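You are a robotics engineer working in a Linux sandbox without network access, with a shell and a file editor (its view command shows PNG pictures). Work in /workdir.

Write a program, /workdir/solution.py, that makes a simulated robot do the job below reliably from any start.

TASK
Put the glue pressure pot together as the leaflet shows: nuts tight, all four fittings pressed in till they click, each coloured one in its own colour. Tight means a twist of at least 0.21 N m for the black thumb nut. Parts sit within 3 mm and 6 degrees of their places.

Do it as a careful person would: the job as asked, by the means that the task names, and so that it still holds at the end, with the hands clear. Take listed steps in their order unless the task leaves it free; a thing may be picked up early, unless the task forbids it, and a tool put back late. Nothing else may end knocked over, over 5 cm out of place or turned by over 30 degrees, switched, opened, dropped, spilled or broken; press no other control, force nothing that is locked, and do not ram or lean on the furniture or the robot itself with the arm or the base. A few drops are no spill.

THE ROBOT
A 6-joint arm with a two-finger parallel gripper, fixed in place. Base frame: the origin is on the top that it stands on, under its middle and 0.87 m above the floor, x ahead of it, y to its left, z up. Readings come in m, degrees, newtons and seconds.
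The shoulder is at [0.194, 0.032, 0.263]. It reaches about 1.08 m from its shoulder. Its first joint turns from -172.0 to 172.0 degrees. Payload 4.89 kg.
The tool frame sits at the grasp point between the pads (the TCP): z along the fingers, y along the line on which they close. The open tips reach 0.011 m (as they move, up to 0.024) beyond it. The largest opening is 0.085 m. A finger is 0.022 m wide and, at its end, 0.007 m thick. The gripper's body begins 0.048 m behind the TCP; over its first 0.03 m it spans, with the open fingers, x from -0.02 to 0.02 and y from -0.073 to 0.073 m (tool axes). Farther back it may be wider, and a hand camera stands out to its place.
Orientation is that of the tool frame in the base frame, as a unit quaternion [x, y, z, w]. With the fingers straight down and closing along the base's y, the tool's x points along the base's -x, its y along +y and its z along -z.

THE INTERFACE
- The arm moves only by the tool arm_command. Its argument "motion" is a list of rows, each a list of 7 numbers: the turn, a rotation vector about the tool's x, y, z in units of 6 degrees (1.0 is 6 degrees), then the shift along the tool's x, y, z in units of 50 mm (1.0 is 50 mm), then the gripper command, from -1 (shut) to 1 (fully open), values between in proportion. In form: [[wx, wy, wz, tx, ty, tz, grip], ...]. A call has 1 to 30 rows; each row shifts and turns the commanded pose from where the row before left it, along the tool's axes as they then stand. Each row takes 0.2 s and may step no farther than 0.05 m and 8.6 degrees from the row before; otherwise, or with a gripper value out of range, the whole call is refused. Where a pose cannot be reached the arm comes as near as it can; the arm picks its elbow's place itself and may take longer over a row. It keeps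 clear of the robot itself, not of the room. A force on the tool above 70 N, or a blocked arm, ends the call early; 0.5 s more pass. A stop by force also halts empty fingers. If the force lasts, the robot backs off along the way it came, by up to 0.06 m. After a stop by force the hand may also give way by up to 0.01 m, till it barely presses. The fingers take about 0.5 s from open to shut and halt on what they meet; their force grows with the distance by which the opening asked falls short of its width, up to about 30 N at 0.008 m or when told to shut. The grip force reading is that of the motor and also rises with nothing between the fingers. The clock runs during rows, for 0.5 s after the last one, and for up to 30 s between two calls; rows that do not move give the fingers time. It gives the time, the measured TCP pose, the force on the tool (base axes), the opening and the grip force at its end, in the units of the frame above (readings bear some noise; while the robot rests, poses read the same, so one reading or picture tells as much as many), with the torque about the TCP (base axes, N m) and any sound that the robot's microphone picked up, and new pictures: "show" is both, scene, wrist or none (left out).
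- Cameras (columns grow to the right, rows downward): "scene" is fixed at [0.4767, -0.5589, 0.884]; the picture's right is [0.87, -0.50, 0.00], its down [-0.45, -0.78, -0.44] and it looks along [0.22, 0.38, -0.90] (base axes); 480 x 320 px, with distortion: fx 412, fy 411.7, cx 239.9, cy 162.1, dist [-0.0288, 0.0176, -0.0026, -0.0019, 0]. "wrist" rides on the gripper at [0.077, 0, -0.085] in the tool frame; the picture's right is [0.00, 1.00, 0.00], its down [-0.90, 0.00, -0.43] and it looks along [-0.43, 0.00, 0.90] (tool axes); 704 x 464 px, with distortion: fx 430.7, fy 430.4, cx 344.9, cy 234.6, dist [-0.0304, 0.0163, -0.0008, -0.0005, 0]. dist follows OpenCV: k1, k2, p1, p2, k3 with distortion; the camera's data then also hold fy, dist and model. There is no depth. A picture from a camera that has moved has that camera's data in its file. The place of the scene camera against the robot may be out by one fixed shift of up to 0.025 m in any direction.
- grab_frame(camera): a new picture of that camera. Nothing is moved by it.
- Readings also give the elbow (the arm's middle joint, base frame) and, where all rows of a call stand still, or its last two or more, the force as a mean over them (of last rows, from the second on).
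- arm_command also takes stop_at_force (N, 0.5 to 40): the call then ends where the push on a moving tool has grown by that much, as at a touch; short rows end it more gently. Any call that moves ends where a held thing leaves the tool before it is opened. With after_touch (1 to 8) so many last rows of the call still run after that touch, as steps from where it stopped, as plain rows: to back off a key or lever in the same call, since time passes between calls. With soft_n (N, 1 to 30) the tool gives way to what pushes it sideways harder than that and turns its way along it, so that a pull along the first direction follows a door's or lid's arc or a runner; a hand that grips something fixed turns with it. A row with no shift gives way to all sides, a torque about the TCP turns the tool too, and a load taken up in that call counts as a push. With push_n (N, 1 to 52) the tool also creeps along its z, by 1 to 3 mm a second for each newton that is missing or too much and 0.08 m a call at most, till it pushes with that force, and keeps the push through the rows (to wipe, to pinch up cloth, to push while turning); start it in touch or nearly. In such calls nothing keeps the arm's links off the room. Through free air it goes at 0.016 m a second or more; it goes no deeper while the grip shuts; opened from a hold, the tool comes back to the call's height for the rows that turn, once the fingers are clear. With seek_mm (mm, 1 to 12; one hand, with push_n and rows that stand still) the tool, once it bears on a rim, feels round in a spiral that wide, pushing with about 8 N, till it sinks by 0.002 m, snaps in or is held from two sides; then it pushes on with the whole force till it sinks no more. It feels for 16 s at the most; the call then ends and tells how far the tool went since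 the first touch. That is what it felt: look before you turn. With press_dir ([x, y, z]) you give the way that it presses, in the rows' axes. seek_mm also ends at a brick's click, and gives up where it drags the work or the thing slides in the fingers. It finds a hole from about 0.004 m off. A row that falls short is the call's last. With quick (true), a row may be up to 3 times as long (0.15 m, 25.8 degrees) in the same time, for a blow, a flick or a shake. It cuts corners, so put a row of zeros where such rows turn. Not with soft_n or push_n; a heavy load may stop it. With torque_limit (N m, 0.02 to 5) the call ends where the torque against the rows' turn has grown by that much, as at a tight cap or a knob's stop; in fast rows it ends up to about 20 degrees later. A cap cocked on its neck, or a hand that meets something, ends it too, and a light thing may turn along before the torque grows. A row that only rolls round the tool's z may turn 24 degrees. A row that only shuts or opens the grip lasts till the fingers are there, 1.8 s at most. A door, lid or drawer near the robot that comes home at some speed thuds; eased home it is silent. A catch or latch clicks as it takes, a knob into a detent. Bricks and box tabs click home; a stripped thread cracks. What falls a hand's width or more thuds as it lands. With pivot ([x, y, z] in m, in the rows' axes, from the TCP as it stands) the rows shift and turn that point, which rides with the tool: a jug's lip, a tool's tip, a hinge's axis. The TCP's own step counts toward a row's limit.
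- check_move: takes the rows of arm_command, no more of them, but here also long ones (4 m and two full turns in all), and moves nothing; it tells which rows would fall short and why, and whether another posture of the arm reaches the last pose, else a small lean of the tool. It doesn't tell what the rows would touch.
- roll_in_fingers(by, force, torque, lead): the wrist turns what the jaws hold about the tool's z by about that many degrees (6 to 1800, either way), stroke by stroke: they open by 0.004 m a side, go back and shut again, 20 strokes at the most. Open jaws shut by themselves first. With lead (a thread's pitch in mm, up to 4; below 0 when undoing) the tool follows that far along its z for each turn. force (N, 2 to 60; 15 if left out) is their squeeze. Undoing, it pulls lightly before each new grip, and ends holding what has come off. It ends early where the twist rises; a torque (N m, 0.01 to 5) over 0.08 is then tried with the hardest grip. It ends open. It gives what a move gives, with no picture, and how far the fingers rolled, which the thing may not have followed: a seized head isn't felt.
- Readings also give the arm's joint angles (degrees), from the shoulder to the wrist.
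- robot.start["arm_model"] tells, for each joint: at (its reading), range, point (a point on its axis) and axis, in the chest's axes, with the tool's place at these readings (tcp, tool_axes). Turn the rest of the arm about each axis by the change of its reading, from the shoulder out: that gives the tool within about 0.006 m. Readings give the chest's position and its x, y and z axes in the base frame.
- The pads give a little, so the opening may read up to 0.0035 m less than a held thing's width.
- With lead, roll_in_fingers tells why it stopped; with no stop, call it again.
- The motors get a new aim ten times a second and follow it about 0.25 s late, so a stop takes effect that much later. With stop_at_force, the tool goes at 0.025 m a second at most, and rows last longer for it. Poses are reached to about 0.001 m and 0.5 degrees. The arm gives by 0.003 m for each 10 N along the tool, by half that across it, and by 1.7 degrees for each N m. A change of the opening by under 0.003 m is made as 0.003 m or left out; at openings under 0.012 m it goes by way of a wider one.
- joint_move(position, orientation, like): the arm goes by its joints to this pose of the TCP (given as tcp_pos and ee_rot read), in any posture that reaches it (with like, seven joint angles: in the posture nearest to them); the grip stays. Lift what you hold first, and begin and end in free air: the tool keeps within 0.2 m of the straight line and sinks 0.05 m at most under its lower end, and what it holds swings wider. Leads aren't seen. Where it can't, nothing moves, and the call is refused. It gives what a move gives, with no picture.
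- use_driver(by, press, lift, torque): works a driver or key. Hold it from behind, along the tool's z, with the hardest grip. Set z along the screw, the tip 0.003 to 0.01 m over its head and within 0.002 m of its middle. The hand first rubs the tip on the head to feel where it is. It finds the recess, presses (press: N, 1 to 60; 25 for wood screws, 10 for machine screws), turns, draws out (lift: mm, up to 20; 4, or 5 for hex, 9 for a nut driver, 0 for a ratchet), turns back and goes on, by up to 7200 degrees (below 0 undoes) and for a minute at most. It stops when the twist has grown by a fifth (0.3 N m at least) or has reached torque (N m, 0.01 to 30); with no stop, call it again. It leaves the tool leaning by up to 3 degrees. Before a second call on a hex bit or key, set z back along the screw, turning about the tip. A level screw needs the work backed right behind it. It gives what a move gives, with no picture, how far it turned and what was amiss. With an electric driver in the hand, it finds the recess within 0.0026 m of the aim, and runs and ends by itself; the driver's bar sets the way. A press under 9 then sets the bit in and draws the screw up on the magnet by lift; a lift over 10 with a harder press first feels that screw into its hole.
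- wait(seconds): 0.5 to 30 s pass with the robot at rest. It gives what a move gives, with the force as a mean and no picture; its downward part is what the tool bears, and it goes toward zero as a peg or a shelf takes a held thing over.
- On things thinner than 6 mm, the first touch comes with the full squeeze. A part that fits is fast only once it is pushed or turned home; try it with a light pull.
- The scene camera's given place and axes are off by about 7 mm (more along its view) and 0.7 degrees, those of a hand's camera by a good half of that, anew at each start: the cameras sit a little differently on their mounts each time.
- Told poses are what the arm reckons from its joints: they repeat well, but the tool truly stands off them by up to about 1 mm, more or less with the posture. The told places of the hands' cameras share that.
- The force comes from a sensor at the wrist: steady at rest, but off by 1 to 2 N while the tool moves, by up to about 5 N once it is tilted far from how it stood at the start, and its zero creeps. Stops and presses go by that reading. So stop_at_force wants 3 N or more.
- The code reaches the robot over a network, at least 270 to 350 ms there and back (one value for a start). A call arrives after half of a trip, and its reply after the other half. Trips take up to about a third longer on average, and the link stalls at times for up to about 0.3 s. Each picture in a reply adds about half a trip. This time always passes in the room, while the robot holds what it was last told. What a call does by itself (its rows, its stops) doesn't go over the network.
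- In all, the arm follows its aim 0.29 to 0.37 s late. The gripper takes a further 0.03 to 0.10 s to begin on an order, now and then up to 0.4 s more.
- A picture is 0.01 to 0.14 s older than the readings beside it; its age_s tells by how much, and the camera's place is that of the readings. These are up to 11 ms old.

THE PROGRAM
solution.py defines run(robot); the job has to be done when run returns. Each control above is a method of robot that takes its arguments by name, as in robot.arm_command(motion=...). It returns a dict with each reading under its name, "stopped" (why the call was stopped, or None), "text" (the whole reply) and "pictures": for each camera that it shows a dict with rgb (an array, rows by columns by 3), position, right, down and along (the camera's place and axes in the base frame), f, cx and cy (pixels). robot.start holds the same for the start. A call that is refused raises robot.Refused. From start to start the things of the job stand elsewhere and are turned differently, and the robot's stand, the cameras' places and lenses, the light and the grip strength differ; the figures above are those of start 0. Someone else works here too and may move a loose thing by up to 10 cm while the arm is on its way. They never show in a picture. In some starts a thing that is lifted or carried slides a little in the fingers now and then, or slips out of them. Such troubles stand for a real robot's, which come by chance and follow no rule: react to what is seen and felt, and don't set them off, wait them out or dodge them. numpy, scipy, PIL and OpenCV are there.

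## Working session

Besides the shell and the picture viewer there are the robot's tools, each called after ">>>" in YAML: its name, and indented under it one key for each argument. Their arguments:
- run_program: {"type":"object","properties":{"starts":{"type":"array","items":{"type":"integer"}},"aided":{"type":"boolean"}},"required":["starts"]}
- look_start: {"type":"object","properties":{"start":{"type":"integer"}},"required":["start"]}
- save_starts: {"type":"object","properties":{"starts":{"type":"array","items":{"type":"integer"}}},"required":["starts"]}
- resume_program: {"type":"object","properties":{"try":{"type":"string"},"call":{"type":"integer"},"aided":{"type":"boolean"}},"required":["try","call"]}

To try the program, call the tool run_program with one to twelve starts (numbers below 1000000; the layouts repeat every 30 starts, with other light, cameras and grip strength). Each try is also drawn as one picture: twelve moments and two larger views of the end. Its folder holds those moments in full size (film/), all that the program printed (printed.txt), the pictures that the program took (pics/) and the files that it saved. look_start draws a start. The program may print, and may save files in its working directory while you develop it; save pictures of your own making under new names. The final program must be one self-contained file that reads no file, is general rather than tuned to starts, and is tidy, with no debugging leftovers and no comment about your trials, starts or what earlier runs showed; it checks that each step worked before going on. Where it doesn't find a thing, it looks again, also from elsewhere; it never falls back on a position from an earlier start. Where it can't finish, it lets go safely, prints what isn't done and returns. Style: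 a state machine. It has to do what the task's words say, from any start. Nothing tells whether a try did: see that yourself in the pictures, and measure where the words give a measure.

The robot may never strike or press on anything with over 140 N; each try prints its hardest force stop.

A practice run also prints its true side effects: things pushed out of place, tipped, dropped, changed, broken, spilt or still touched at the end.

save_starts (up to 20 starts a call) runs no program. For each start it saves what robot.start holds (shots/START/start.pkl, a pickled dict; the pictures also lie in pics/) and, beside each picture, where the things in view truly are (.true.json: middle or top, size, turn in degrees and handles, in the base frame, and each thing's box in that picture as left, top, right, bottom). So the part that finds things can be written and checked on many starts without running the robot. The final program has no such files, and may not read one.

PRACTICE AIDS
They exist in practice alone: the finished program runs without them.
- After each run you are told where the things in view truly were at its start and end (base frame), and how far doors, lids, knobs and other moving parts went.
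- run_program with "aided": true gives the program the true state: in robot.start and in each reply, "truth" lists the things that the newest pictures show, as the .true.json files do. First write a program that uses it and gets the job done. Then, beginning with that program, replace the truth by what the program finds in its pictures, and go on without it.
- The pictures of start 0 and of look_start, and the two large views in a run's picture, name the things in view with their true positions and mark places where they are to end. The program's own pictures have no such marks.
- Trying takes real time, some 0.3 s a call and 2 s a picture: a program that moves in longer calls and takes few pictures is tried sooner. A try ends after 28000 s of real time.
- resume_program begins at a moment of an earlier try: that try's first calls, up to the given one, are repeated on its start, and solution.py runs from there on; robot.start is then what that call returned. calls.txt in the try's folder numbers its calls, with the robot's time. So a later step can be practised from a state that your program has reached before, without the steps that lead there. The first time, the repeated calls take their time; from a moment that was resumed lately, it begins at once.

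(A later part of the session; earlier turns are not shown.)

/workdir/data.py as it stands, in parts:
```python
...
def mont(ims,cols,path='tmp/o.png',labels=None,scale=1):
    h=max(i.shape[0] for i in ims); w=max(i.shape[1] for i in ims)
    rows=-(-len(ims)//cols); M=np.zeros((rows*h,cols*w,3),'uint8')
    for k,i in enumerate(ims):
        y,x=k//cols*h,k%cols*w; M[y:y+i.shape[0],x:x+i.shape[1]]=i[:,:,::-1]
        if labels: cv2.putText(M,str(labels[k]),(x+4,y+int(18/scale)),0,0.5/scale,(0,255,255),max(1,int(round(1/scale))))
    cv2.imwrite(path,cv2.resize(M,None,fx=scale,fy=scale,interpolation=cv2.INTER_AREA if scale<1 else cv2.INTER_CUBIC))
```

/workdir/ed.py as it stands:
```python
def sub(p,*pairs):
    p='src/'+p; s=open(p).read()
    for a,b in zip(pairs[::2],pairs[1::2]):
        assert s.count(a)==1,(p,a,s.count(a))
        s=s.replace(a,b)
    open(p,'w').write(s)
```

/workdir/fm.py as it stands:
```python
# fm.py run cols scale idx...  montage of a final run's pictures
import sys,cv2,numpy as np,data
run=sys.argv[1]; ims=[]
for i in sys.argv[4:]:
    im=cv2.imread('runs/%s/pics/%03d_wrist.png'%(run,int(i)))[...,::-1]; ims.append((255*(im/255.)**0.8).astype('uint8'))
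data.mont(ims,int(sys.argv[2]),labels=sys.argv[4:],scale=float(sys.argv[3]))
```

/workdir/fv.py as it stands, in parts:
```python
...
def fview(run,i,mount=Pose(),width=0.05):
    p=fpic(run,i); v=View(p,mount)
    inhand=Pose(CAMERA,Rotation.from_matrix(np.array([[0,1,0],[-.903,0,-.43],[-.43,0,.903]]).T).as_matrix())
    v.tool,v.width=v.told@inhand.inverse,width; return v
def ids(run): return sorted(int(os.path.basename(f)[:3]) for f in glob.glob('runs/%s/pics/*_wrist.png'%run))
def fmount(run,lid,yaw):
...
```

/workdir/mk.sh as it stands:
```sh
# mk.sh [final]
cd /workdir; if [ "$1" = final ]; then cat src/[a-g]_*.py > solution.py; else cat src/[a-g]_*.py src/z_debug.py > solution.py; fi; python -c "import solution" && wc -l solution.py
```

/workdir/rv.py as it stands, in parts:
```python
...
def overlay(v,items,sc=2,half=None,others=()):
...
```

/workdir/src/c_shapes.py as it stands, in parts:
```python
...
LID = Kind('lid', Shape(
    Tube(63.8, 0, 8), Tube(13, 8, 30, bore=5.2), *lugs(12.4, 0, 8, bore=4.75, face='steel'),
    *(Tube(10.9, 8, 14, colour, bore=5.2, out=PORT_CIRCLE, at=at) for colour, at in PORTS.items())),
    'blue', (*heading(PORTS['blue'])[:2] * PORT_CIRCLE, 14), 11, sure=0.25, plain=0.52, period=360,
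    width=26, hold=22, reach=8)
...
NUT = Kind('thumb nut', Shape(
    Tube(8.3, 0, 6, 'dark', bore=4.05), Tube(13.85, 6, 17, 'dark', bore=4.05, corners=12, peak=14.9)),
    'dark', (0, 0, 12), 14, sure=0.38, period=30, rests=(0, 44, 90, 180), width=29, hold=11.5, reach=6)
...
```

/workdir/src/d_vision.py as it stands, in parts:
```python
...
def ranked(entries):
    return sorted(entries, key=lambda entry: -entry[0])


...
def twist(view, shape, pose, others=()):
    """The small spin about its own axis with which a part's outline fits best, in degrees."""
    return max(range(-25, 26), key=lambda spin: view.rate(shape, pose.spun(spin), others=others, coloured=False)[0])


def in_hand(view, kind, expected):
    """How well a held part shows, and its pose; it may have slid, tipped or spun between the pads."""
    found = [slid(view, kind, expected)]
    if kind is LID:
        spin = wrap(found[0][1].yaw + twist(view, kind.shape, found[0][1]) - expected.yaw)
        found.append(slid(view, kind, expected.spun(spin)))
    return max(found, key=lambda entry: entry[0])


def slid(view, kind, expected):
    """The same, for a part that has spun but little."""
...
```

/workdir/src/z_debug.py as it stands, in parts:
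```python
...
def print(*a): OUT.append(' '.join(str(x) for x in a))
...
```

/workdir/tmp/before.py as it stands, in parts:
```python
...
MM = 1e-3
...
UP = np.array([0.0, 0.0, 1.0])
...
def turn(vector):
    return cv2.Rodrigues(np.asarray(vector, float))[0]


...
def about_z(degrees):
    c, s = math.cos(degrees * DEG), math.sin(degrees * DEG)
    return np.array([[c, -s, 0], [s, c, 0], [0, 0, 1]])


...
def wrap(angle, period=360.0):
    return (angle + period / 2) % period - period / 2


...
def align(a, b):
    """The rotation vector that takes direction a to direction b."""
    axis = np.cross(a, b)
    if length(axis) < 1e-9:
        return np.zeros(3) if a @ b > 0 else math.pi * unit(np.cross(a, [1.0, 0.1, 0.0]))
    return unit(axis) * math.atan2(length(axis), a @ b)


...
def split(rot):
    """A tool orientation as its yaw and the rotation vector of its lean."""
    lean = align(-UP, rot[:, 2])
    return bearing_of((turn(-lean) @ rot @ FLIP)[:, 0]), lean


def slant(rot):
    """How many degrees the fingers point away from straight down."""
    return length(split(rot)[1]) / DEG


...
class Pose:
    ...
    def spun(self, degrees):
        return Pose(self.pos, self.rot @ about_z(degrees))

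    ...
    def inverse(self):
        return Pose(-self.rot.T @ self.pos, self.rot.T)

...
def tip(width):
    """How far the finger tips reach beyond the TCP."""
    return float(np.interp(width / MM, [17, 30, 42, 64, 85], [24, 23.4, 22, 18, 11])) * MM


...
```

```bash
cd /workdir && python - <<'E'
from ed import sub
sub('d_vision.py', '''    found = [slid(view, kind, expected)]
    if kind is LID:
        spin = wrap(found[0][1].yaw + twist(view, kind.shape, found[0][1]) - expected.yaw)
        found.append(slid(view, kind, expected.spun(spin)))
    return max(found, key=lambda entry: entry[0])
''', '''    support, pose = slid(view, kind, expected)
    if kind is LID:
        spin = wrap(pose.yaw + twist(view, kind.shape, pose) - expected.yaw)
        return ranked([(support, pose), slid(view, kind, expected.spun(spin))])[0]
    if not kind.period:     # a round outline tells nothing of the spin
        pose = Pose(pose.pos, turn(align(expected.axis, pose.axis)) @ expected.rot)
    return support, pose
''')
E
cat src/b_hand.py; sed -n 1,150p src/c_shapes.py; cat src/e_arm.py
```

```text
# ---------------------------------------------------------------- the hand's own shape

WIDEST = 85 * MM
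CAMERA = np.array([77, 0, -85]) * MM
SIGHT = np.array([-0.43, 0, 0.903])
BODY = [(-20, 20, -73, 73, -78, -48, 12), (-42, 42, -45, 45, -200, -78, 20),
        (-55, -42, -20, 20, -120, -80, 12), (42, 96, -23, 23, -112, -68, 12)]


def tip(width):
    """How far the finger tips reach beyond the TCP."""
    return float(np.interp(width / MM, [17, 30, 42, 64, 85], [24, 23.4, 22, 18, 11])) * MM


def finger_boxes(width):
    """Boxes (x, x, y, y, z, z, point spacing) in mm round the fingers, in the tool frame."""
    half, end = width / MM / 2, tip(width) / MM
    sections = ((11, 7, end - 10, end, 4), (11, 13, -20, end - 10, 7), (18, 35, -48, -20, 12))
    return [(-x, x, *sorted((side * half, side * (half + out))), back, front, pitch)
            for side in (-1, 1) for x, out, back, front, pitch in sections]


@lru_cache(None)
def hand_points(width):
    """Points all over the hand at this opening, in the tool frame."""
    shells = []
    for *limits, pitch in BODY + finger_boxes(width):
        limits = np.reshape(limits, (3, 2))
        lines = [np.linspace(low, high, max(2, round((high - low) / pitch) + 1)) for low, high in limits]
        grid = np.stack(np.meshgrid(*lines), -1).reshape(-1, 3)
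        shells.append(grid[(grid[:, :, None] == limits).any(axis=(1, 2))])
    return np.concatenate(shells) * MM


def clearance(points, tubes):
    """The least gap, up to 20 mm, between points and upright tubes (rows of x, y, bore, radius, bottom, top)."""
    middle = points[:, :2].mean(0)
    spread = np.linalg.norm(points[:, :2] - middle, axis=1).max()
    near = np.linalg.norm(tubes[:, :2] - middle, axis=1) - tubes[:, 3] < spread + 20 * MM
    x, y, bore, radius, bottom, top = tubes[near & (tubes[:, 5] > points[:, 2].min() - 20 * MM)].T
    points = points[points[:, 2] < top.max(initial=-9) + 20 * MM]
    radial = np.hypot(points[:, :1] - x, points[:, 1:2] - y)
    aside = np.maximum(radial - radius, np.where(bore > 0, bore - radial, -9))
    beyond = np.maximum(points[:, 2:] - top, bottom - points[:, 2:])
    gaps = np.hypot(aside.clip(0), beyond.clip(0)) + np.maximum(aside, beyond).clip(None, 0)
    return gaps.min(initial=20 * MM)


def headroom(points, tubes):
    """How far the points have to be raised to pass over the tubes with room to spare."""
    aside = np.hypot(points[:, :1] - tubes[:, 0], points[:, 1:2] - tubes[:, 1]) - tubes[:, 3] - 15 * MM
    return max(0.0, (tubes[:, 5] + 20 * MM - 3 * aside.clip(0) - points[:, 2:]).max())


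# ---------------------------------------------------------------- shapes of the parts

@dataclass(frozen=True)
class Tube:
    """A piece of a part, in mm, parallel to the part's axis and `out` away from it toward `at`."""
    radius: float
    bottom: float
    top: float
    colour: str = None
    bore: float = 0.0
    out: float = 0.0
    at: float = 0.0
    corners: int = 0        # a hexagon or a fluted knob, with its corners at `peak`
    peak: float = 0.0
    fillets: tuple = (0, 0)
    face: str = None        # the colour of the top, where the rest has none of its own
    filler: bool = False    # takes up room, but has no edge of its own

    def rim(self, radius, shares):
        """Points at these shares of the way round, and the outward directions there."""
        spokes = lambda share: np.c_[np.sin(share * 2 * math.pi), np.cos(share * 2 * math.pi), 0 * share]
        points, outward = spokes(shares) * radius, spokes(shares)
        if self.corners and radius == self.radius:
            side, along = np.divmod(shares * 2 * self.corners, 1)
            a, b = (spokes(k / 2 / self.corners) * np.where(k % 2, radius, self.peak)[:, None]
                    for k in (side, side + 1))
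            points, outward = a + (b - a) * along[:, None], unit(np.cross(UP, b - a))
        return heading(self.at) * self.out + points, outward


def spaced(span, pitch, least):
    count = max(least, round(span / pitch))
    return (np.arange(count) + 0.5) / count


class Shape:
    """A part's outline and coloured skin, as a camera would see them."""

    def __init__(self, *tubes, polished=False):
        self.tubes, self.polished = tubes, polished
        self.table = MM * np.array([[*heading(t.at)[:2] * t.out, t.bore, t.radius, t.bottom, t.top] for t in tubes])
        self.height = self.table[:, 5].max()
        self.middle = UP * self.height / 2
        self.radius = max(t.out + max(t.radius, t.peak) for t in tubes) * MM
        self.pitch = max(1.5, self.radius / MM / 16)
        self.rims = np.concatenate([rows for tube in tubes if not tube.filler for rows in self.trace(tube)])
        self.skin = np.concatenate([self.paint(tube) for tube in tubes])
        self.hull = MM * np.concatenate([t.rim(t.radius, spaced(t.radius, 1.2, 12))[0] + UP * z
                                         for t in tubes for z in (t.bottom, t.top)])

    @cached_property
    def bulk(self):
        """Points spread evenly through the shape."""
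        points = np.random.default_rng(0).uniform(self.hull.min(0), self.hull.max(0), (3000, 3))
        return points[self.contains(points)]

    def trace(self, tube):
        """Rows of point, outward direction, way of the face and fillet along a tube's open rims."""
        for z, way, fillet in zip((tube.bottom, tube.top), (-1, 1), tube.fillets):
            for radius, side in ((tube.radius, 1), (tube.bore, -1))[:2 if tube.bore else 1]:
                points, outward = tube.rim(radius, spaced(radius * 6, self.pitch, 12) if side < 0 or not tube.corners
                                           else spaced(0, 1, 48))
                points, outward = (points + UP * z) * MM, outward * side
                rows = np.c_[points, outward, np.tile([way, fillet * MM], (len(points), 1))]
                yield rows[~self.contains(points + 0.2 * MM * (outward - way * UP))]

    def paint(self, tube):
        """Rows of point, outward direction and colour number on a tube's faces and wall."""
        rows, pitch = [], 2.5 * self.pitch
        for z, way, colour in ((tube.bottom, -1, tube.colour), (tube.top, 1, tube.face or tube.colour)):
            for share in spaced(tube.radius - tube.bore, pitch, 1) if colour else ():
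                radius = tube.bore + (tube.radius - tube.bore) * share
                points = tube.rim(radius, spaced(radius * 6, pitch, 6))[0] + UP * z
                rows += [[*p * MM, 0, 0, way, COLOURS.index(colour)] for p in points]
        for share in spaced(tube.top - tube.bottom, pitch, 1) if tube.colour else ():
            points, out = tube.rim(tube.radius, spaced(tube.radius * 6, pitch, 8))
            points += UP * (tube.bottom + (tube.top - tube.bottom) * share)
            rows += [[*p * MM, *o, COLOURS.index(tube.colour)] for p, o in zip(points, out)]
        return np.array(rows).reshape(-1, 7)

    def contains(self, points):
        x, y, bore, radius, bottom, top = self.table.T
        radial, z = np.hypot(points[:, :1] - x, points[:, 1:2] - y), points[:, 2:]
        return ((radial >= bore) & (radial < radius) & (z > bottom) & (z < top)).any(axis=1)

    def hides(self, points, eye):
        """Which of the points lie behind the shape, seen from the eye (both in its own frame)."""
        x, y, bore, radius, bottom, top = self.table.T
        ray = unit(eye - points) + 1e-9
        dx, dy, flat = points[:, :1] - x, points[:, 1:2] - y, (ray[:, :2] ** 2).sum(1, keepdims=True)
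        middle = -(dx * ray[:, :1] + dy * ray[:, 1:2]) / flat
        miss = dx ** 2 + dy ** 2 - middle ** 2 * flat
        outer, inner = (np.sqrt(np.maximum(r ** 2 - miss, 0) / flat) for r in (radius - 0.1 * MM, bore + 0.1 * MM))
        ends = np.stack([bottom + 0.1 * MM - points[:, 2:], top - 0.1 * MM - points[:, 2:]]) / ray[:, 2:]
        enter = np.maximum(np.maximum(ends.min(0), middle - outer), 0)
        leave = np.minimum(ends.max(0), middle + outer)
        return ((enter < leave) & ((enter < middle - inner) | (leave > middle + inner))).any(axis=1)

    def outline(self, eye):
        """Rows of point and direction along the edges that show."""
        rims = self.rims[~self.hides(self.rims[:, :3], eye)]
        points, outward, facing, fillet = rims[:, :3], rims[:, 3:6], rims[:, 6:7] * UP, rims[:, 7:]
        along, sight = np.cross(UP, outward), eye - points
        grazed = unit(np.cross(along, sight))
        grazed *= np.sign((grazed * (outward + facing)).sum(1, keepdims=True))
        shows = (fillet[:, 0] == 0) | ((sight * outward).sum(1) * (sight * facing).sum(1) < 0)
        walls = []
        for tube in self.tubes:
            to_eye = eye / MM - heading(tube.at) * tube.out
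            if tube.filler or length(to_eye[:2]) < tube.radius:
                continue
            grazing = 90 - bearing_of(to_eye) + np.array([-1, 1]) * math.acos(tube.radius / length(to_eye[:2])) / DEG
            shares = np.round(grazing / 360 * tube.corners) / tube.corners if tube.corners else grazing / 360
            feet = tube.rim(tube.radius, np.arange(6) / 6 if tube.corners == 6 else shares % 1)[0]
            low, high = tube.bottom + tube.fillets[0], tube.top - tube.fillets[1]
            walls += [[x * MM, y * MM, (low + (high - low) * share) * MM, 0, 0, 1]
                      for x, y, _ in feet for share in spaced(high - low, 1.5 * self.pitch, 1)]
        walls = np.reshape(walls, (-1, 6))
        return np.r_[np.c_[points + fillet * (grazed - outward - facing), along][shows],
                     walls[~self.hides(walls[:, :3], eye)]]

    def surface(self, eye, up):
        """The rows of the skin that show. A polished part has its colour only where it mirrors what is overhead."""
        sight, outward = unit(eye - self.skin[:, :3]), self.skin[:, 3:6]
        facing = (sight * outward).sum(1, keepdims=True)
        rows = self.skin[(facing[:, 0] > 0.25) & (((2 * facing * outward - sight) @ up > 0) | (not self.polished))]
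        return rows[~self.hides(rows[:, :3], eye)]


STUDS = (90, 210, 330)
STUD_CIRCLE = 76
PORTS = {'red': 30, 'blue': 150, 'dark': 270}
PORT_CIRCLE = 40
LABEL = 270
NEEDLE = 225
THREAD = 1.25
LEAFLET_HEIGHT = 0.27


def lugs(radius, bottom, top, **more):
    return [tube for at in STUDS for tube in (
        Tube(radius, bottom, top, out=STUD_CIRCLE, at=at, **more),
        Tube(7, bottom, top, out=63, at=at, filler=True),
        *(Tube(8, bottom, top, out=out, at=at + side * swing, filler=True)
          for side in (-1, 1) for out, swing in ((63, 9), (73, 9.8))))]


COLOURS = ('red', 'blue', 'yellow', 'teal', 'steel', 'dark', 'mesh')
STEM = Tube(4.75, 0, 13, 'yellow', fillets=(1.5, 0))
HOLDER = Shape(Tube(16, -3, 11, bore=6))
# ---------------------------------------------------------------- moving

class Setback(Exception):
    """Something did not go as planned; the step has to be taken up again."""


class Kinematics:
    """Tells which poses the arm reaches, and with which joint angles (radians)."""
    MARGIN = np.array([3, 3, 10, 5, 3, 8]) * DEG

    def __init__(self, start):
        model = start['arm_model']
        self.used = np.any(model['axis'], axis=1)
        self.zero, self.limits = np.radians(model['at'])[self.used], np.radians(model['range'])[self.used]
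        self.points = np.array(model['point'])[self.used] + start['chest position']
        self.axes = unit(np.array(model['axis'], float)[self.used])
        self.tool = Pose(np.add(model['tcp'], start['chest position']),
                         Rotation.from_matrix(np.transpose(model['tool_axes'])).as_matrix())

    def bearing(self, place):
        return bearing_of(place - self.points[0])

    def forward(self, joints):
        link, points, axes = Pose(), [], []
        for point, axis, angle in zip(self.points, self.axes, joints - self.zero):
            points.append(link(point))
            axes.append(link.rot @ axis)
            link = link @ Pose().turned(axis * angle, point)
        return link @ self.tool, np.array(points), np.array(axes)

    def spine(self, joints):
        """Points along the middle of the forearm and the wrist."""
        _, points, axes = self.forward(joints)
        bend = points[4] + axes[4] * (axes[4] @ (points[5] - points[4]))
        chain = [*points[2:5], bend, points[5]]
        return np.concatenate([np.linspace(a, b, 7) for a, b in zip(chain, chain[1:])])

    def solve(self, goal):
        """The joint angles for a pose, with the elbow up, or None if it is out of reach."""
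        swing = (self.bearing(goal.pos) - self.bearing(self.tool.pos)) * DEG
        roll = swing - (split(goal.rot)[0] - split(self.tool.rot)[0]) * DEG
        joints = np.r_[self.zero[0] + swing, np.array([40, 95, 140]) * DEG, self.zero[4], self.zero[5] + roll]
        for _ in range(20):
            tool, points, axes = self.forward(joints)
            error = np.r_[goal.pos - tool.pos, 0.3 * cv2.Rodrigues(goal.rot @ tool.rot.T)[0].ravel()]
            if length(error) < 0.3 * MM:
                joints[5] = wrap(joints[5], 2 * math.pi)
                inside = (joints > self.limits[:, 0] + self.MARGIN) & (joints < self.limits[:, 1] - self.MARGIN)
                return joints if inside.all() else None
            change = np.r_[np.cross(axes, tool.pos - points).T, 0.3 * axes.T]
            step = np.linalg.solve(change.T @ change + 1e-5 * np.eye(6), change.T @ error)
            joints += step * min(1.0, 0.4 / np.abs(step).max())
            joints[2] = max(joints[2], self.limits[2, 0])
        return None

    def reaches(self, place):
        return any(self.solve(Pose(place, hand(self.bearing(place), lean))) is not None for lean in (0, 40))


def between(start, goal, pace=0.04):
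    """The poses of a straight move, one to a row."""
    swing = turn_of(goal.rot @ start.rot.T)
    count = max(1, math.ceil(length(goal.pos - start.pos) / pace), math.ceil(length(swing) / (7.6 * DEG)))
    return [Pose(start.pos + (goal.pos - start.pos) * share, turn(swing * share) @ start.rot)
            for share in np.arange(1, count + 1) / count]


class Arm:
    def __init__(self, robot):
        self.robot, self.kinematics = robot, Kinematics(robot.start)
        self.mount, self.cast = Pose(), 0.0     # how the camera is off in its place and in its colours
        self.opening, self.holding, self.clicked = WIDEST, 0.0, False
        self.read(robot.start)

    def read(self, reply):
        """Take in a reply, and notice if what the fingers held is gone."""
        self.reply, self.width = reply, reply['gripper_width']
        self.tool = Pose(reply['tcp_pos'], Rotation.from_quat(reply['ee_rot']).as_matrix())
        self.joints = np.radians(reply['joint angles'])[self.kinematics.used]
        self.clicked |= any(line.startswith('heard') and ('snap' in line or 'click' in line)
                            for line in reply['text'].splitlines())
        if self.holding and (self.width < self.holding / 2 or 'left the tool' in (reply['stopped'] or '')):
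            self.holding = 0.0
            raise Setback('the part slipped out of the fingers')
        return reply

    def follow(self, poses, show='none', **options):
        """Pass through poses, one to a row. Tells whether something stopped the arm."""
        while poses:
            poses = between(self.tool, poses[0]) + poses[1:]
            chain, poses = [self.tool] + poses[:30], poses[30:]
            steps = [a.inverse @ b for a, b in zip(chain, chain[1:])]
            rows = [np.r_[turn_of(step.rot) / DEG / 6, step.pos / 0.05, 2 * self.opening / WIDEST - 1].tolist()
                    for step in steps]
            self.read(self.robot.arm_command(motion=rows, show='none' if poses else show, **options))
            if self.reply['stopped'] or length(self.tool.pos - chain[-1].pos) > 25 * MM:
                return bool(self.reply['stopped'])
        return False

    def arrive(self, poses, look):
        """Pass through poses and make sure of the last; gives the camera's view from there if asked."""
        for way in (poses, poses[-1:]):
            stopped = self.follow(way + way[-1:] * (3 if look else 1), 'wrist' if look else 'none')
            short = length(self.tool.pos - way[-1].pos)
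            if stopped or short > 25 * MM:
                break
            if short < 5 * MM:
                picture = self.reply['pictures']['wrist'] if look else None
                return picture and View(picture, self.mount, self.tool, self.width, self.cast)
        raise Setback('the arm did not get where it was going')

    def glide(self, goal, look=False):
        return self.arrive(between(self.tool, goal, 0.02), look)

    def travel(self, goal, points, tubes, look=False):
        """Go up, across and down to a pose, as low as the points on the tool can pass over the tubes."""
        (yaw, lean), (goal_yaw, goal_lean) = split(self.tool.rot), split(goal.rot)
        joints = self.kinematics.solve(goal)
        if joints is None:
            raise Setback('a pose is out of reach')
        unwound = ((joints - self.joints) @ [1, 0, 0, 0, 0, -1]) / DEG
        swing = unwound + wrap(goal_yaw - yaw - unwound)
        count = math.ceil(max(length(goal.pos - self.tool.pos) / 0.03,
                              math.hypot(swing, length(goal_lean - lean) / DEG) / 7, 1))
        way = [Pose(self.tool.pos + (goal.pos - self.tool.pos) * share,
                    turn(lean + (goal_lean - lean) * share) @ hand(yaw + swing * share))
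               for share in np.linspace(0, 1, count + 1)]
        levels = np.array([pose.pos[2] + headroom(pose(points), tubes) for pose in way])
        levels = np.minimum(np.maximum.accumulate(levels), np.maximum.accumulate(levels[::-1])[::-1])
        way = [pose + UP * (level - pose.pos[2]) for pose, level in zip(way, levels)]
        across = [pose for a, b in zip(way, way[1:]) for pose in between(a, b)]
        return self.arrive(between(self.tool, way[0], 0.025) + way[:1] + across
                           + way[-1:] + between(way[-1], goal, 0.025), look)

    def feel(self, goal, force, pace=3 * MM):
        """Move up or down to a pose until the push grows by this force. Tells whether it did."""
        start = goal + UP * (self.tool.pos[2] - goal.pos[2])
        return self.follow([start] + between(start, goal, pace), stop_at_force=force)

    def grip(self, opening):
        self.opening = opening
        self.follow([self.tool] * 2)

    def let_go(self, opening):
        self.holding = 0.0
        self.grip(opening)

    def seek(self, spiral):
        """Feel round, so many mm wide, for the hole or the stud that the held part has just missed."""
        self.follow([self.tool] * 3, push_n=8, seek_mm=spiral, press_dir=(-UP @ self.tool.rot).tolist())

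    def screw(self, degrees, pose):
        """Turn a held nut down about its own axis in one stroke, under a light push."""
        local = self.tool.inverse @ pose
        rows = [[*(-local.axis * 8 / 6).tolist(), 0, 0, 0, -1]] * round(degrees / 8)
        self.read(self.robot.arm_command(motion=rows, show='none', pivot=local.pos.tolist(), push_n=5,
                                         press_dir=(-local.axis).tolist(), soft_n=2, torque_limit=0.15))

    def roll(self, degrees, torque):
        """Run a nut down stroke by stroke. Gives the degrees rolled, and whether the twist reached the torque."""
        reply = self.read(self.robot.roll_in_fingers(by=degrees, force=20, torque=torque, lead=THREAD))
        self.opening = self.width
        return abs(reply['fingers rolled']), 'torque asked for' in (reply['stopped'] or '')
```

```bash
cd /workdir && sh mk.sh final && awk 'length>120' src/[a-g]_*.py; cp -r src bak/src_037; cp solution.py bak/solution_037.py; python -m pyflakes solution.py 2>&1 | head; grep -n "open(\|pickle\|truth\|np.save\|imwrite" solution.py
```

```text
1818 solution.py
python3.13: No module named pyflakes
```

>>> run_program:
  starts: [90,91,92,93,94,95]

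```text
start 90: the program ran to its end; ended at 1385 s after 238 calls; force stops 0; side effects: none; picture: runs/037_start90/film.png
truly, at the start (base frame, m): pressure pot middle [0.73, -0.227, -0.061], turned -21.0 degrees; glue strainer middle [0.854, -0.348, -0.084], turned -45.0 degrees; lid gasket middle [0.982, -0.411, -0.118], turned -45.0 degrees; pressure pot lid middle [0.544, 0.029, -0.107], turned -45.0 degrees; thick washer middle [0.584, -0.12, -0.118], turned -45.0 degrees; thick washer middle [0.628, -0.076, -0.118], turned -45.0 degrees; thick washer middle [0.672, -0.032, -0.118], turned -45.0 degrees; black thumb nut middle [0.405, -0.033, -0.113], turned -45.0 degrees; black thumb nut middle [0.453, -0.081, -0.113], turned -45.0 degrees; black thumb nut middle [0.501, -0.129, -0.113], turned -45.0 degrees; blue air regulator middle [0.798, -0.411, -0.089], turned -45.0 degrees; black pressure gauge middle [0.858, -0.471, -0.097], turned -45.0 degrees; red safety valve middle [0.918, -0.532, -0.095], turned -45.0 degrees; brass riser pipe middle [0.914, -0.288, -0.068], turned -45.0 degrees; lid board middle [0.536, -0.03, -0.126], turned -45.0 degrees
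truly, at the end (base frame, m): pressure pot middle [0.729, -0.227, -0.061], turned -20.0 degrees; pressure pot lid middle [0.73, -0.225, -0.002], turned -21.0 degrees; black thumb nut middle [0.774, -0.294, 0.007], turned -18.0 degrees; black thumb nut middle [0.65, -0.248, 0.007], turned -14.0 degrees; black thumb nut middle [0.752, -0.164, 0.007], turned -1.0 degrees; blue air regulator middle [0.701, -0.205, 0.014], turned -50.0 degrees; black pressure gauge middle [0.712, -0.273, 0.006], turned -22.0 degrees; red safety valve middle [0.766, -0.229, 0.008], turned -19.0 degrees; brass riser pipe middle [0.726, -0.236, -0.005], turned -20.0 degrees; pressure pot leaflet middle [0.93, 0.02, 0.003], turned -50.0 degrees; fittings board middle [0.918, -0.411, -0.111], turned -45.0 degrees; lid board middle [0.536, -0.03, -0.126], turned -45.0 degrees
The pressure pot is put together.

start 91: the program ran to its end; ended at 1387 s after 237 calls; force stops 0; side effects: none; picture: runs/037_start91/film.png
truly, at the start (base frame, m): pressure pot middle [0.73, -0.197, -0.061], turned -30.0 degrees; glue strainer middle [0.854, -0.348, -0.084], turned -45.0 degrees; lid gasket middle [0.981, -0.412, -0.118], turned -45.0 degrees; pressure pot lid middle [0.55, 0.028, -0.107], turned -43.0 degrees; thick washer middle [0.595, -0.119, -0.118], turned -43.0 degrees; thick washer middle [0.637, -0.074, -0.118], turned -43.0 degrees; thick washer middle [0.679, -0.028, -0.118], turned -43.0 degrees; black thumb nut middle [0.413, -0.038, -0.113], turned -43.0 degrees; black thumb nut middle [0.463, -0.085, -0.113], turned -43.0 degrees; black thumb nut middle [0.512, -0.131, -0.113], turned -43.0 degrees; blue air regulator middle [0.798, -0.412, -0.089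], turned -45.0 degrees; black pressure gauge middle [0.858, -0.472, -0.097], turned -45.0 degrees; red safety valve middle [0.918, -0.532, -0.095], turned -45.0 degrees; brass riser pipe middle [0.914, -0.288, -0.068], turned -45.0 degrees
truly, at the end (base frame, m): pressure pot middle [0.726, -0.195, -0.061], turned -31.0 degrees; lid gasket middle [0.722, -0.203, -0.021], turned 17.0 degrees; pressure pot lid middle [0.727, -0.193, -0.002], turned -31.0 degrees; black thumb nut middle [0.759, -0.269, 0.007], turned -1.0 degrees; black thumb nut middle [0.646, -0.202, 0.007], turned -6.0 degrees; black thumb nut middle [0.76, -0.137, 0.007], turned -5.0 degrees; blue air regulator middle [0.702, -0.168, 0.014], turned -26.0 degrees; black pressure gauge middle [0.701, -0.237, 0.006], turned -30.0 degrees; red safety valve middle [0.761, -0.204, 0.008], turned -30.0 degrees; brass riser pipe middle [0.721, -0.203, -0.005], turned -31.0 degrees; pressure pot leaflet middle [0.959, 0.006, 0.003], turned -46.0 degrees; fittings board middle [0.918, -0.412, -0.111], turned -45.0 degrees; lid board middle [0.543, -0.03, -0.126], turned -43.0 degrees
The pressure pot is put together.

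start 92: the program ran to its end; ended at 1686 s after 304 calls; force stops 0; side effects: none; picture: runs/037_start92/film.png
truly, at the start (base frame, m): pressure pot middle [0.77, -0.239, -0.061], turned -48.0 degrees; glue strainer middle [0.854, -0.348, -0.084], turned -45.0 degrees; lid gasket middle [0.981, -0.412, -0.118], turned -45.0 degrees; pressure pot lid middle [0.54, 0.025, -0.107], turned -42.0 degrees; thick washer middle [0.586, -0.121, -0.118], turned -42.0 degrees; thick washer middle [0.628, -0.075, -0.118], turned -42.0 degrees; thick washer middle [0.67, -0.029, -0.118], turned -42.0 degrees; black thumb nut middle [0.403, -0.043, -0.113], turned -42.0 degrees; black thumb nut middle [0.454, -0.089, -0.113], turned -42.0 degrees; black thumb nut middle [0.504, -0.134, -0.113], turned -42.0 degrees; blue air regulator middle [0.798, -0.412, -0.089], turned -45.0 degrees; black pressure gauge middle [0.858, -0.472, -0.097], turned -45.0 degrees; red safety valve middle [0.918, -0.532, -0.095], turned -45.0 degrees; brass riser pipe middle [0.914, -0.288, -0.068], turned -45.0 degrees; lid board middle [0.534, -0.033, -0.126], turned -42.0 degrees
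truly, at the end (base frame, m): pressure pot middle [0.769, -0.236, -0.061], turned -47.0 degrees; lid gasket middle [0.762, -0.242, -0.021], turned 27.0 degrees; pressure pot lid middle [0.772, -0.235, -0.002], turned -47.0 degrees; thick washer middle [0.819, -0.19, -0.005], turned -37.0 degrees; thick washer middle [0.69, -0.221, -0.005], turned -43.0 degrees; thick washer middle [0.78, -0.316, -0.005], turned -32.0 degrees; black thumb nut middle [0.78, -0.316, 0.007], turned -17.0 degrees; black thumb nut middle [0.69, -0.22, 0.007], turned -15.0 degrees; black thumb nut middle [0.818, -0.19, 0.007], turned -143.0 degrees; blue air regulator middle [0.754, -0.204, 0.014], turned -45.0 degrees; black pressure gauge middle [0.734, -0.27, 0.006], turned -46.0 degrees; red safety valve middle [0.801, -0.255, 0.008], turned -46.0 degrees; brass riser pipe middle [0.763, -0.243, -0.005], turned -47.0 degrees; fittings board middle [0.918, -0.412, -0.111], turned -45.0 degrees; pressure pot leaflet middle [0.943, 0.01, 0.003], turned -48.0 degrees
APPROACH: the gasket is not where it was
CHECK: the thumb nut does not seem to be in its place
RELEASE: the thumb nut has been put down, to be taken anew
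RELEASE: the thumb nut has been put down, to be taken anew
The pressure pot is put together.

start 93: the program ran to its end; ended at 1495 s after 262 calls; force stops 0; side effects: none; picture: runs/037_start93/film.png
truly, at the start (base frame, m): pressure pot middle [0.701, -0.216, -0.061], turned -37.0 degrees; glue strainer middle [0.854, -0.348, -0.084], turned -45.0 degrees; lid gasket middle [0.982, -0.411, -0.118], turned -45.0 degrees; pressure pot lid middle [0.544, 0.029, -0.107], turned -45.0 degrees; thick washer middle [0.584, -0.12, -0.118], turned -45.0 degrees; thick washer middle [0.628, -0.076, -0.118], turned -45.0 degrees; thick washer middle [0.672, -0.032, -0.118], turned -45.0 degrees; black thumb nut middle [0.405, -0.033, -0.113], turned -45.0 degrees; black thumb nut middle [0.453, -0.081, -0.113], turned -45.0 degrees; black thumb nut middle [0.501, -0.129, -0.113], turned -45.0 degrees; blue air regulator middle [0.798, -0.411, -0.089], turned -45.0 degrees; black pressure gauge middle [0.858, -0.471, -0.097], turned -45.0 degrees; red safety valve middle [0.918, -0.532, -0.095], turned -45.0 degrees; brass riser pipe middle [0.914, -0.288, -0.068], turned -45.0 degrees; lid board middle [0.536, -0.03, -0.126], turned -45.0 degrees
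truly, at the end (base frame, m): pressure pot middle [0.699, -0.215, -0.061], turned -37.0 degrees; pressure pot lid middle [0.7, -0.213, -0.002], turned -37.0 degrees; black thumb nut middle [0.724, -0.293, 0.007], turned 10.0 degrees; black thumb nut middle [0.618, -0.214, 0.007], turned -3.0 degrees; black thumb nut middle [0.739, -0.162, 0.007], turned -12.0 degrees; blue air regulator middle [0.677, -0.186, 0.014], turned -37.0 degrees; black pressure gauge middle [0.669, -0.255, 0.006], turned -37.0 degrees; red safety valve middle [0.733, -0.228, 0.008], turned -37.0 degrees; brass riser pipe middle [0.693, -0.223, -0.005], turned -37.0 degrees; pressure pot leaflet middle [0.937, 0.009, 0.003], turned -42.0 degrees; fittings board middle [0.918, -0.411, -0.111], turned -45.0 degrees; lid board middle [0.536, -0.03, -0.126], turned -45.0 degrees
CARRY: the part slipped out of the fingers
CARRY: the part slipped out of the fingers
The pressure pot is put together.

start 94: the program ran to its end; ended at 1394 s after 237 calls; force stops 0; side effects: none; picture: runs/037_start94/film.png
truly, at the start (base frame, m): pressure pot middle [0.712, -0.202, -0.061], turned -34.0 degrees; glue strainer middle [0.854, -0.349, -0.084], turned -40.0 degrees; lid gasket middle [0.986, -0.402, -0.118], turned -40.0 degrees; pressure pot lid middle [0.544, 0.029, -0.107], turned -45.0 degrees; thick washer middle [0.584, -0.12, -0.118], turned -45.0 degrees; thick washer middle [0.628, -0.076, -0.118], turned -45.0 degrees; thick washer middle [0.672, -0.032, -0.118], turned -45.0 degrees; black thumb nut middle [0.405, -0.033, -0.113], turned -45.0 degrees; black thumb nut middle [0.453, -0.081, -0.113], turned -45.0 degrees; black thumb nut middle [0.501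, -0.129, -0.113], turned -45.0 degrees; blue air regulator middle [0.803, -0.418, -0.089], turned -40.0 degrees; black pressure gauge middle [0.868, -0.472, -0.097], turned -40.0 degrees; red safety valve middle [0.933, -0.527, -0.095], turned -40.0 degrees; brass riser pipe middle [0.909, -0.284, -0.068], turned -40.0 degrees; lid board middle [0.536, -0.03, -0.126], turned -45.0 degrees
truly, at the end (base frame, m): pressure pot middle [0.712, -0.202, -0.061], turned -33.0 degrees; pressure pot lid middle [0.713, -0.199, -0.002], turned -33.0 degrees; black thumb nut middle [0.741, -0.277, 0.007], turned -6.0 degrees; black thumb nut middle [0.631, -0.205, 0.007], turned -3.0 degrees; black thumb nut middle [0.748, -0.146, 0.007], turned -17.0 degrees; blue air regulator middle [0.688, -0.173, 0.014], turned -33.0 degrees; black pressure gauge middle [0.684, -0.243, 0.006], turned -34.0 degrees; red safety valve middle [0.746, -0.211, 0.008], turned -42.0 degrees; brass riser pipe middle [0.706, -0.209, -0.005], turned -33.0 degrees; pressure pot leaflet middle [0.89, 0.035, 0.003], turned -54.0 degrees; fittings board middle [0.923, -0.408, -0.111], turned -40.0 degrees; lid board middle [0.536, -0.03, -0.126], turned -45.0 degrees
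The pressure pot is put together.

start 95: the program ran to its end; ended at 1358 s after 231 calls; force stops 0; side effects: none; picture: runs/037_start95/film.png
truly, at the start (base frame, m): pressure pot middle [0.732, -0.19, -0.061], turned -28.0 degrees; glue strainer middle [0.854, -0.348, -0.084], turned -45.0 degrees; lid gasket middle [0.981, -0.412, -0.118], turned -45.0 degrees; pressure pot lid middle [0.548, 0.026, -0.107], turned -45.0 degrees; thick washer middle [0.587, -0.123, -0.118], turned -45.0 degrees; thick washer middle [0.631, -0.079, -0.118], turned -45.0 degrees; thick washer middle [0.675, -0.036, -0.118], turned -45.0 degrees; black thumb nut middle [0.408, -0.034, -0.113], turned -45.0 degrees; black thumb nut middle [0.456, -0.083, -0.113], turned -45.0 degrees; black thumb nut middle [0.504, -0.131, -0.113], turned -45.0 degrees; blue air regulator middle [0.798, -0.412, -0.089], turned -45.0 degrees; black pressure gauge middle [0.858, -0.472, -0.097], turned -45.0 degrees; red safety valve middle [0.918, -0.532, -0.095], turned -45.0 degrees; brass riser pipe middle [0.914, -0.288, -0.068], turned -45.0 degrees; lid board middle [0.539, -0.032, -0.126], turned -45.0 degrees
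truly, at the end (base frame, m): pressure pot middle [0.732, -0.191, -0.061], turned -28.0 degrees; lid gasket middle [0.727, -0.199, -0.021], turned 21.0 degrees; pressure pot lid middle [0.733, -0.188, -0.002], turned -28.0 degrees; thick washer middle [0.763, -0.132, -0.005], turned -43.0 degrees; black thumb nut middle [0.767, -0.263, 0.007], turned -8.0 degrees; black thumb nut middle [0.651, -0.201, 0.007], turned 0.0 degrees; black thumb nut middle [0.763, -0.132, 0.007], turned -9.0 degrees; blue air regulator middle [0.707, -0.165, 0.014], turned -58.0 degrees; black pressure gauge middle [0.709, -0.234, 0.006], turned -28.0 degrees; red safety valve middle [0.768, -0.198, 0.008], turned -28.0 degrees; brass riser pipe middle [0.728, -0.199, -0.005], turned -28.0 degrees; pressure pot leaflet middle [0.962, -0.006, 0.003], turned -61.0 degrees; fittings board middle [0.918, -0.411, -0.111], turned -45.0 degrees; lid board middle [0.539, -0.032, -0.126], turned -45.0 degrees
The pressure pot is put together.
```

```bash
cd /workdir && export OMP_NUM_THREADS=1 OPENBLAS_NUM_THREADS=1 && python - <<'E'
from fv import *
for run,sl in (('037_start92',slice(40,110)),('037_start94',slice(-8,None))):
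    for i in ids(run)[sl]:
        v=fview(run,i); print(i,v.tool.pos.round(3),'yaw %.1f slant %.0f'%(split(v.tool.rot)[0],slant(v.tool.rot)))
E
```

```text
83 [ 0.776 -0.25   0.113] yaw -19.2 slant 18
84 [ 0.589 -0.125 -0.034] yaw -57.7 slant 5
85 [ 0.588 -0.12  -0.033] yaw 31.8 slant 5
86 [ 0.586 -0.121 -0.081] yaw -7.5 slant 0
91 [ 0.818 -0.195  0.05 ] yaw -11.3 slant 0
92 [ 0.819 -0.195  0.036] yaw -11.3 slant 0
99 [ 0.805 -0.224  0.117] yaw -17.1 slant 18
100 [ 0.629 -0.078 -0.032] yaw -52.6 slant 5
101 [ 0.63  -0.075 -0.033] yaw 37.5 slant 5
102 [ 0.627 -0.074 -0.081] yaw -7.4 slant 0
107 [ 0.69  -0.217  0.052] yaw -10.7 slant 0
108 [ 0.691 -0.219  0.037] yaw -11.2 slant 1
112 [ 0.742 -0.236  0.117] yaw -19.0 slant 18
114 [ 0.671 -0.033 -0.033] yaw -47.7 slant 5
115 [ 0.672 -0.029 -0.033] yaw 42.0 slant 5
116 [ 0.669 -0.029 -0.081] yaw -7.4 slant 0
120 [ 0.778 -0.317  0.052] yaw -11.0 slant 1
122 [ 0.78  -0.316  0.037] yaw -11.0 slant 0
128 [ 0.787 -0.285  0.117] yaw -21.5 slant 18
129 [ 0.505 -0.138 -0.028] yaw -61.7 slant 5
131 [ 0.506 -0.134 -0.029] yaw 28.0 slant 5
132 [ 0.504 -0.134 -0.072] yaw -28.0 slant 0
136 [ 0.82  -0.191  0.053] yaw 57.0 slant 0
137 [ 0.818 -0.192  0.039] yaw 57.5 slant 0
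145 [ 0.805 -0.221  0.124] yaw -16.5 slant 18
146 [ 0.787 -0.168  0.117] yaw -86.5 slant 10
148 [ 0.761 -0.256  0.117] yaw 53.4 slant 10
150 [ 0.74  -0.236  0.308] yaw -18.9 slant 15
151 [ 0.837 -0.215  0.151] yaw 127.3 slant 0
154 [ 0.844 -0.182  0.096] yaw -157.5 slant 15
155 [ 0.823 -0.179  0.191] yaw -107.5 slant 10
156 [ 0.812 -0.182  0.099] yaw -52.5 slant 5
157 [ 0.776 -0.206  0.042] yaw 41.1 slant 44
162 [ 0.548  0.011 -0.083] yaw -14.9 slant 60
163 [ 0.548  0.011 -0.101] yaw -14.4 slant 59
167 [ 0.738 -0.237  0.307] yaw -19.0 slant 15
168 [0.521 0.042 0.027] yaw -68.0 slant 0
170 [ 0.504  0.023 -0.027] yaw -13.1 slant 15
171 [0.519 0.007 0.067] yaw 36.8 slant 10
172 [ 0.531  0.005 -0.024] yaw 92.2 slant 5
173 [ 0.518  0.023 -0.06 ] yaw -17.2 slant 28
178 [ 0.545  0.015 -0.083] yaw -5.2 slant 62
179 [ 0.544  0.014 -0.099] yaw -3.6 slant 61
183 [ 0.738 -0.239  0.307] yaw -19.1 slant 15
184 [0.516 0.042 0.023] yaw -62.9 slant 0
185 [ 0.505  0.02  -0.034] yaw -8.1 slant 15
186 [0.52  0.007 0.063] yaw 42.2 slant 10
188 [ 0.531  0.004 -0.029] yaw 96.6 slant 5
189 [ 0.531  0.017 -0.073] yaw 2.7 slant 0
193 [ 0.817 -0.195  0.055] yaw 56.7 slant 0
194 [ 0.819 -0.192  0.04 ] yaw 57.2 slant 0
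202 [ 0.807 -0.221  0.125] yaw -16.5 slant 18
203 [ 0.454 -0.091 -0.027] yaw -57.7 slant 5
204 [ 0.456 -0.088 -0.028] yaw 32.3 slant 5
205 [ 0.453 -0.088 -0.072] yaw 1.9 slant 0
210 [ 0.69  -0.22   0.056] yaw 57.2 slant 0
211 [ 0.69 -0.22  0.04] yaw 57.7 slant 0
218 [ 0.742 -0.237  0.125] yaw -19.2 slant 18
219 [ 0.404 -0.049 -0.027] yaw -52.2 slant 5
220 [ 0.405 -0.043 -0.029] yaw 37.5 slant 5
222 [ 0.404 -0.043 -0.072] yaw 2.2 slant 4
226 [ 0.78  -0.316  0.056] yaw 57.2 slant 4
227 [ 0.779 -0.317  0.04 ] yaw 58.2 slant 4
234 [ 0.787 -0.286  0.125] yaw -21.3 slant 18
235 [ 0.818 -0.191  0.063] yaw -14.4 slant 0
244 [ 0.691 -0.219  0.064] yaw -19.1 slant 0
252 [ 0.781 -0.317  0.065] yaw -23.6 slant 0
260 [ 0.819 -0.19   0.057] yaw -14.0 slant 0
264 [ 0.689 -0.219  0.057] yaw -19.2 slant 0
268 [ 0.779 -0.316  0.058] yaw -23.9 slant 0
257 [ 0.682 -0.244  0.048] yaw 18.6 slant 8
263 [ 0.71  -0.232  0.116] yaw -19.5 slant 18
264 [ 0.906 -0.516 -0.015] yaw -115.3 slant 20
266 [ 0.909 -0.511 -0.015] yaw 52.9 slant 20
267 [ 0.925 -0.527 -0.035] yaw -9.1 slant 36
272 [ 0.738 -0.212  0.067] yaw -3.3 slant 36
273 [ 0.737 -0.211  0.051] yaw -10.3 slant 37
281 [ 0.742 -0.216  0.116] yaw -17.7 slant 18
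```

```bash
cd /workdir && python fm.py 037_start92 4 0.68 132 136 137 145 146 148 151 157 162 163 173 179; sed -n 130,150p runs/037_start92/calls.txt
```

```text
130 625.6 s arm_command
131 628.7 s arm_command
132 630.2 s arm_command
133 632.0 s arm_command
134 638.1 s arm_command
135 644.4 s arm_command
136 648.8 s arm_command
137 653.1 s arm_command
138 657.5 s arm_command
139 675.2 s arm_command
140 678.1 s arm_command
141 679.7 s arm_command
142 681.9 s arm_command
143 687.0 s arm_command
144 690.1 s arm_command
145 693.2 s arm_command
146 694.7 s arm_command
147 696.3 s arm_command
148 702.6 s arm_command
149 708.9 s arm_command
150 713.3 s arm_command
```

View /workdir/tmp/o.png

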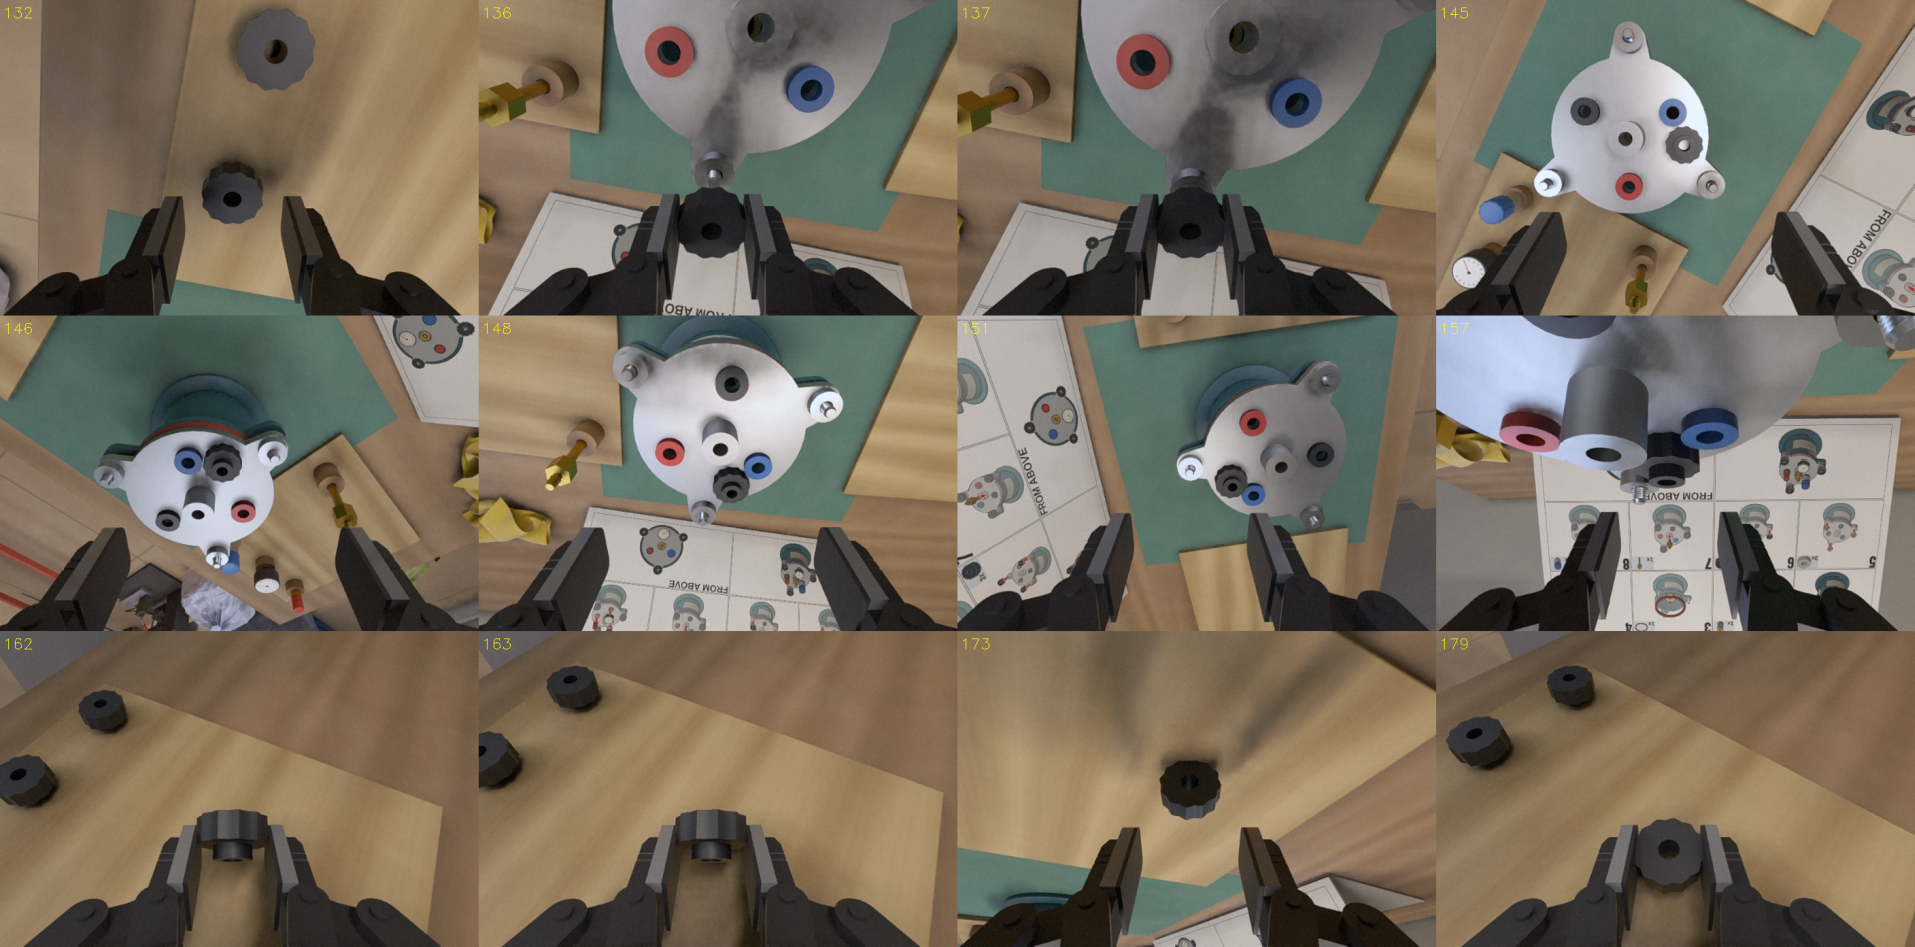

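```bash
cd /workdir && export OMP_NUM_THREADS=1 OPENBLAS_NUM_THREADS=1 && sed -n '136,146p;192,203p;209,219p' runs/037_start92/calls.txt | awk '{printf "%s %.1f | ", $1, $2-p; p=$2}'; echo; python - <<'E'
from fv import *
run='037_start92'
m=fmount(run,[0.54,0.025,-0.107],-42)
ims=[]
for i in (136,137,193,194,210,211,226,227):
    v=fview(run,i,m,width=0.0275)
    exp=Pose(v.tool.pos+UP*(-tip(0.029)+(6-11.5)*MM),about_z(split(v.tool.rot)[0]+15))
    s,p=in_hand(v,NUT,exp)
    print(i,'support %.2f'%s,'grip',(v.tool.inverse(p.pos)/MM).round(1),'tilt %.1f'%p.tilt,'pos',(p.pos/MM).round(1),'tool',(v.tool.pos/MM).round(1))
    ims.append(overlay(v,[(NUT.shape,p)],sc=2,half=115))
data.mont(ims,4)
E
```

```text
136 648.8 | 137 4.3 | 138 4.4 | 139 17.7 | 140 2.9 | 141 1.6 | 142 2.2 | 143 5.1 | 144 3.1 | 145 3.1 | 146 1.5 | 192 181.3 | 193 1.6 | 194 7.6 | 195 1.1 | 196 3.8 | 197 2.8 | 198 61.3 | 199 62.3 | 200 16.6 | 201 1.6 | 202 4.9 | 203 2.7 | 209 148.4 | 210 60.5 | 211 64.5 | 212 15.1 | 213 1.6 | 214 5.9 | 215 2.9 | 216 12.3 | 217 1.7 | 218 3.4 | 219 2.9 | 
5 views
136 support 0.68 grip [-0.7  0.1 28.4] tilt 0.1 pos [ 820.1 -190.1   25. ] tool [ 819.8 -190.9   53.5]
137 support 0.68 grip [-0.9  0.1 28.5] tilt 0.2 pos [ 817.8 -191.7   10.8] tool [ 817.6 -192.4   39.3]
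193 support 0.72 grip [ 0.1  0.1 29.2] tilt 0.3 pos [ 817.2 -195.2   25.4] tool [ 817.4 -195.2   54.6]
194 support 0.71 grip [ 0.2  0.1 29.2] tilt 0.4 pos [ 819.  -191.7   10.7] tool [ 819.3 -191.7   39.9]
210 support 0.69 grip [-0.9  0.2 29. ] tilt 0.5 pos [ 690.2 -219.    26.8] tool [ 689.8 -219.7   55.8]
211 support 0.64 grip [-0.8  0.2 28.9] tilt 0.4 pos [ 690.4 -219.8   11.2] tool [ 690.1 -220.5   40.2]
226 support 0.58 grip [-1.8  0.  28.9] tilt 0.3 pos [ 779.9 -315.8   27.5] tool [ 780.2 -315.7   56.5]
227 support 0.60 grip [-2.   0.1 29. ] tilt 0.3 pos [ 779.2 -317.6   10.8] tool [ 779.4 -317.4   39.9]
```

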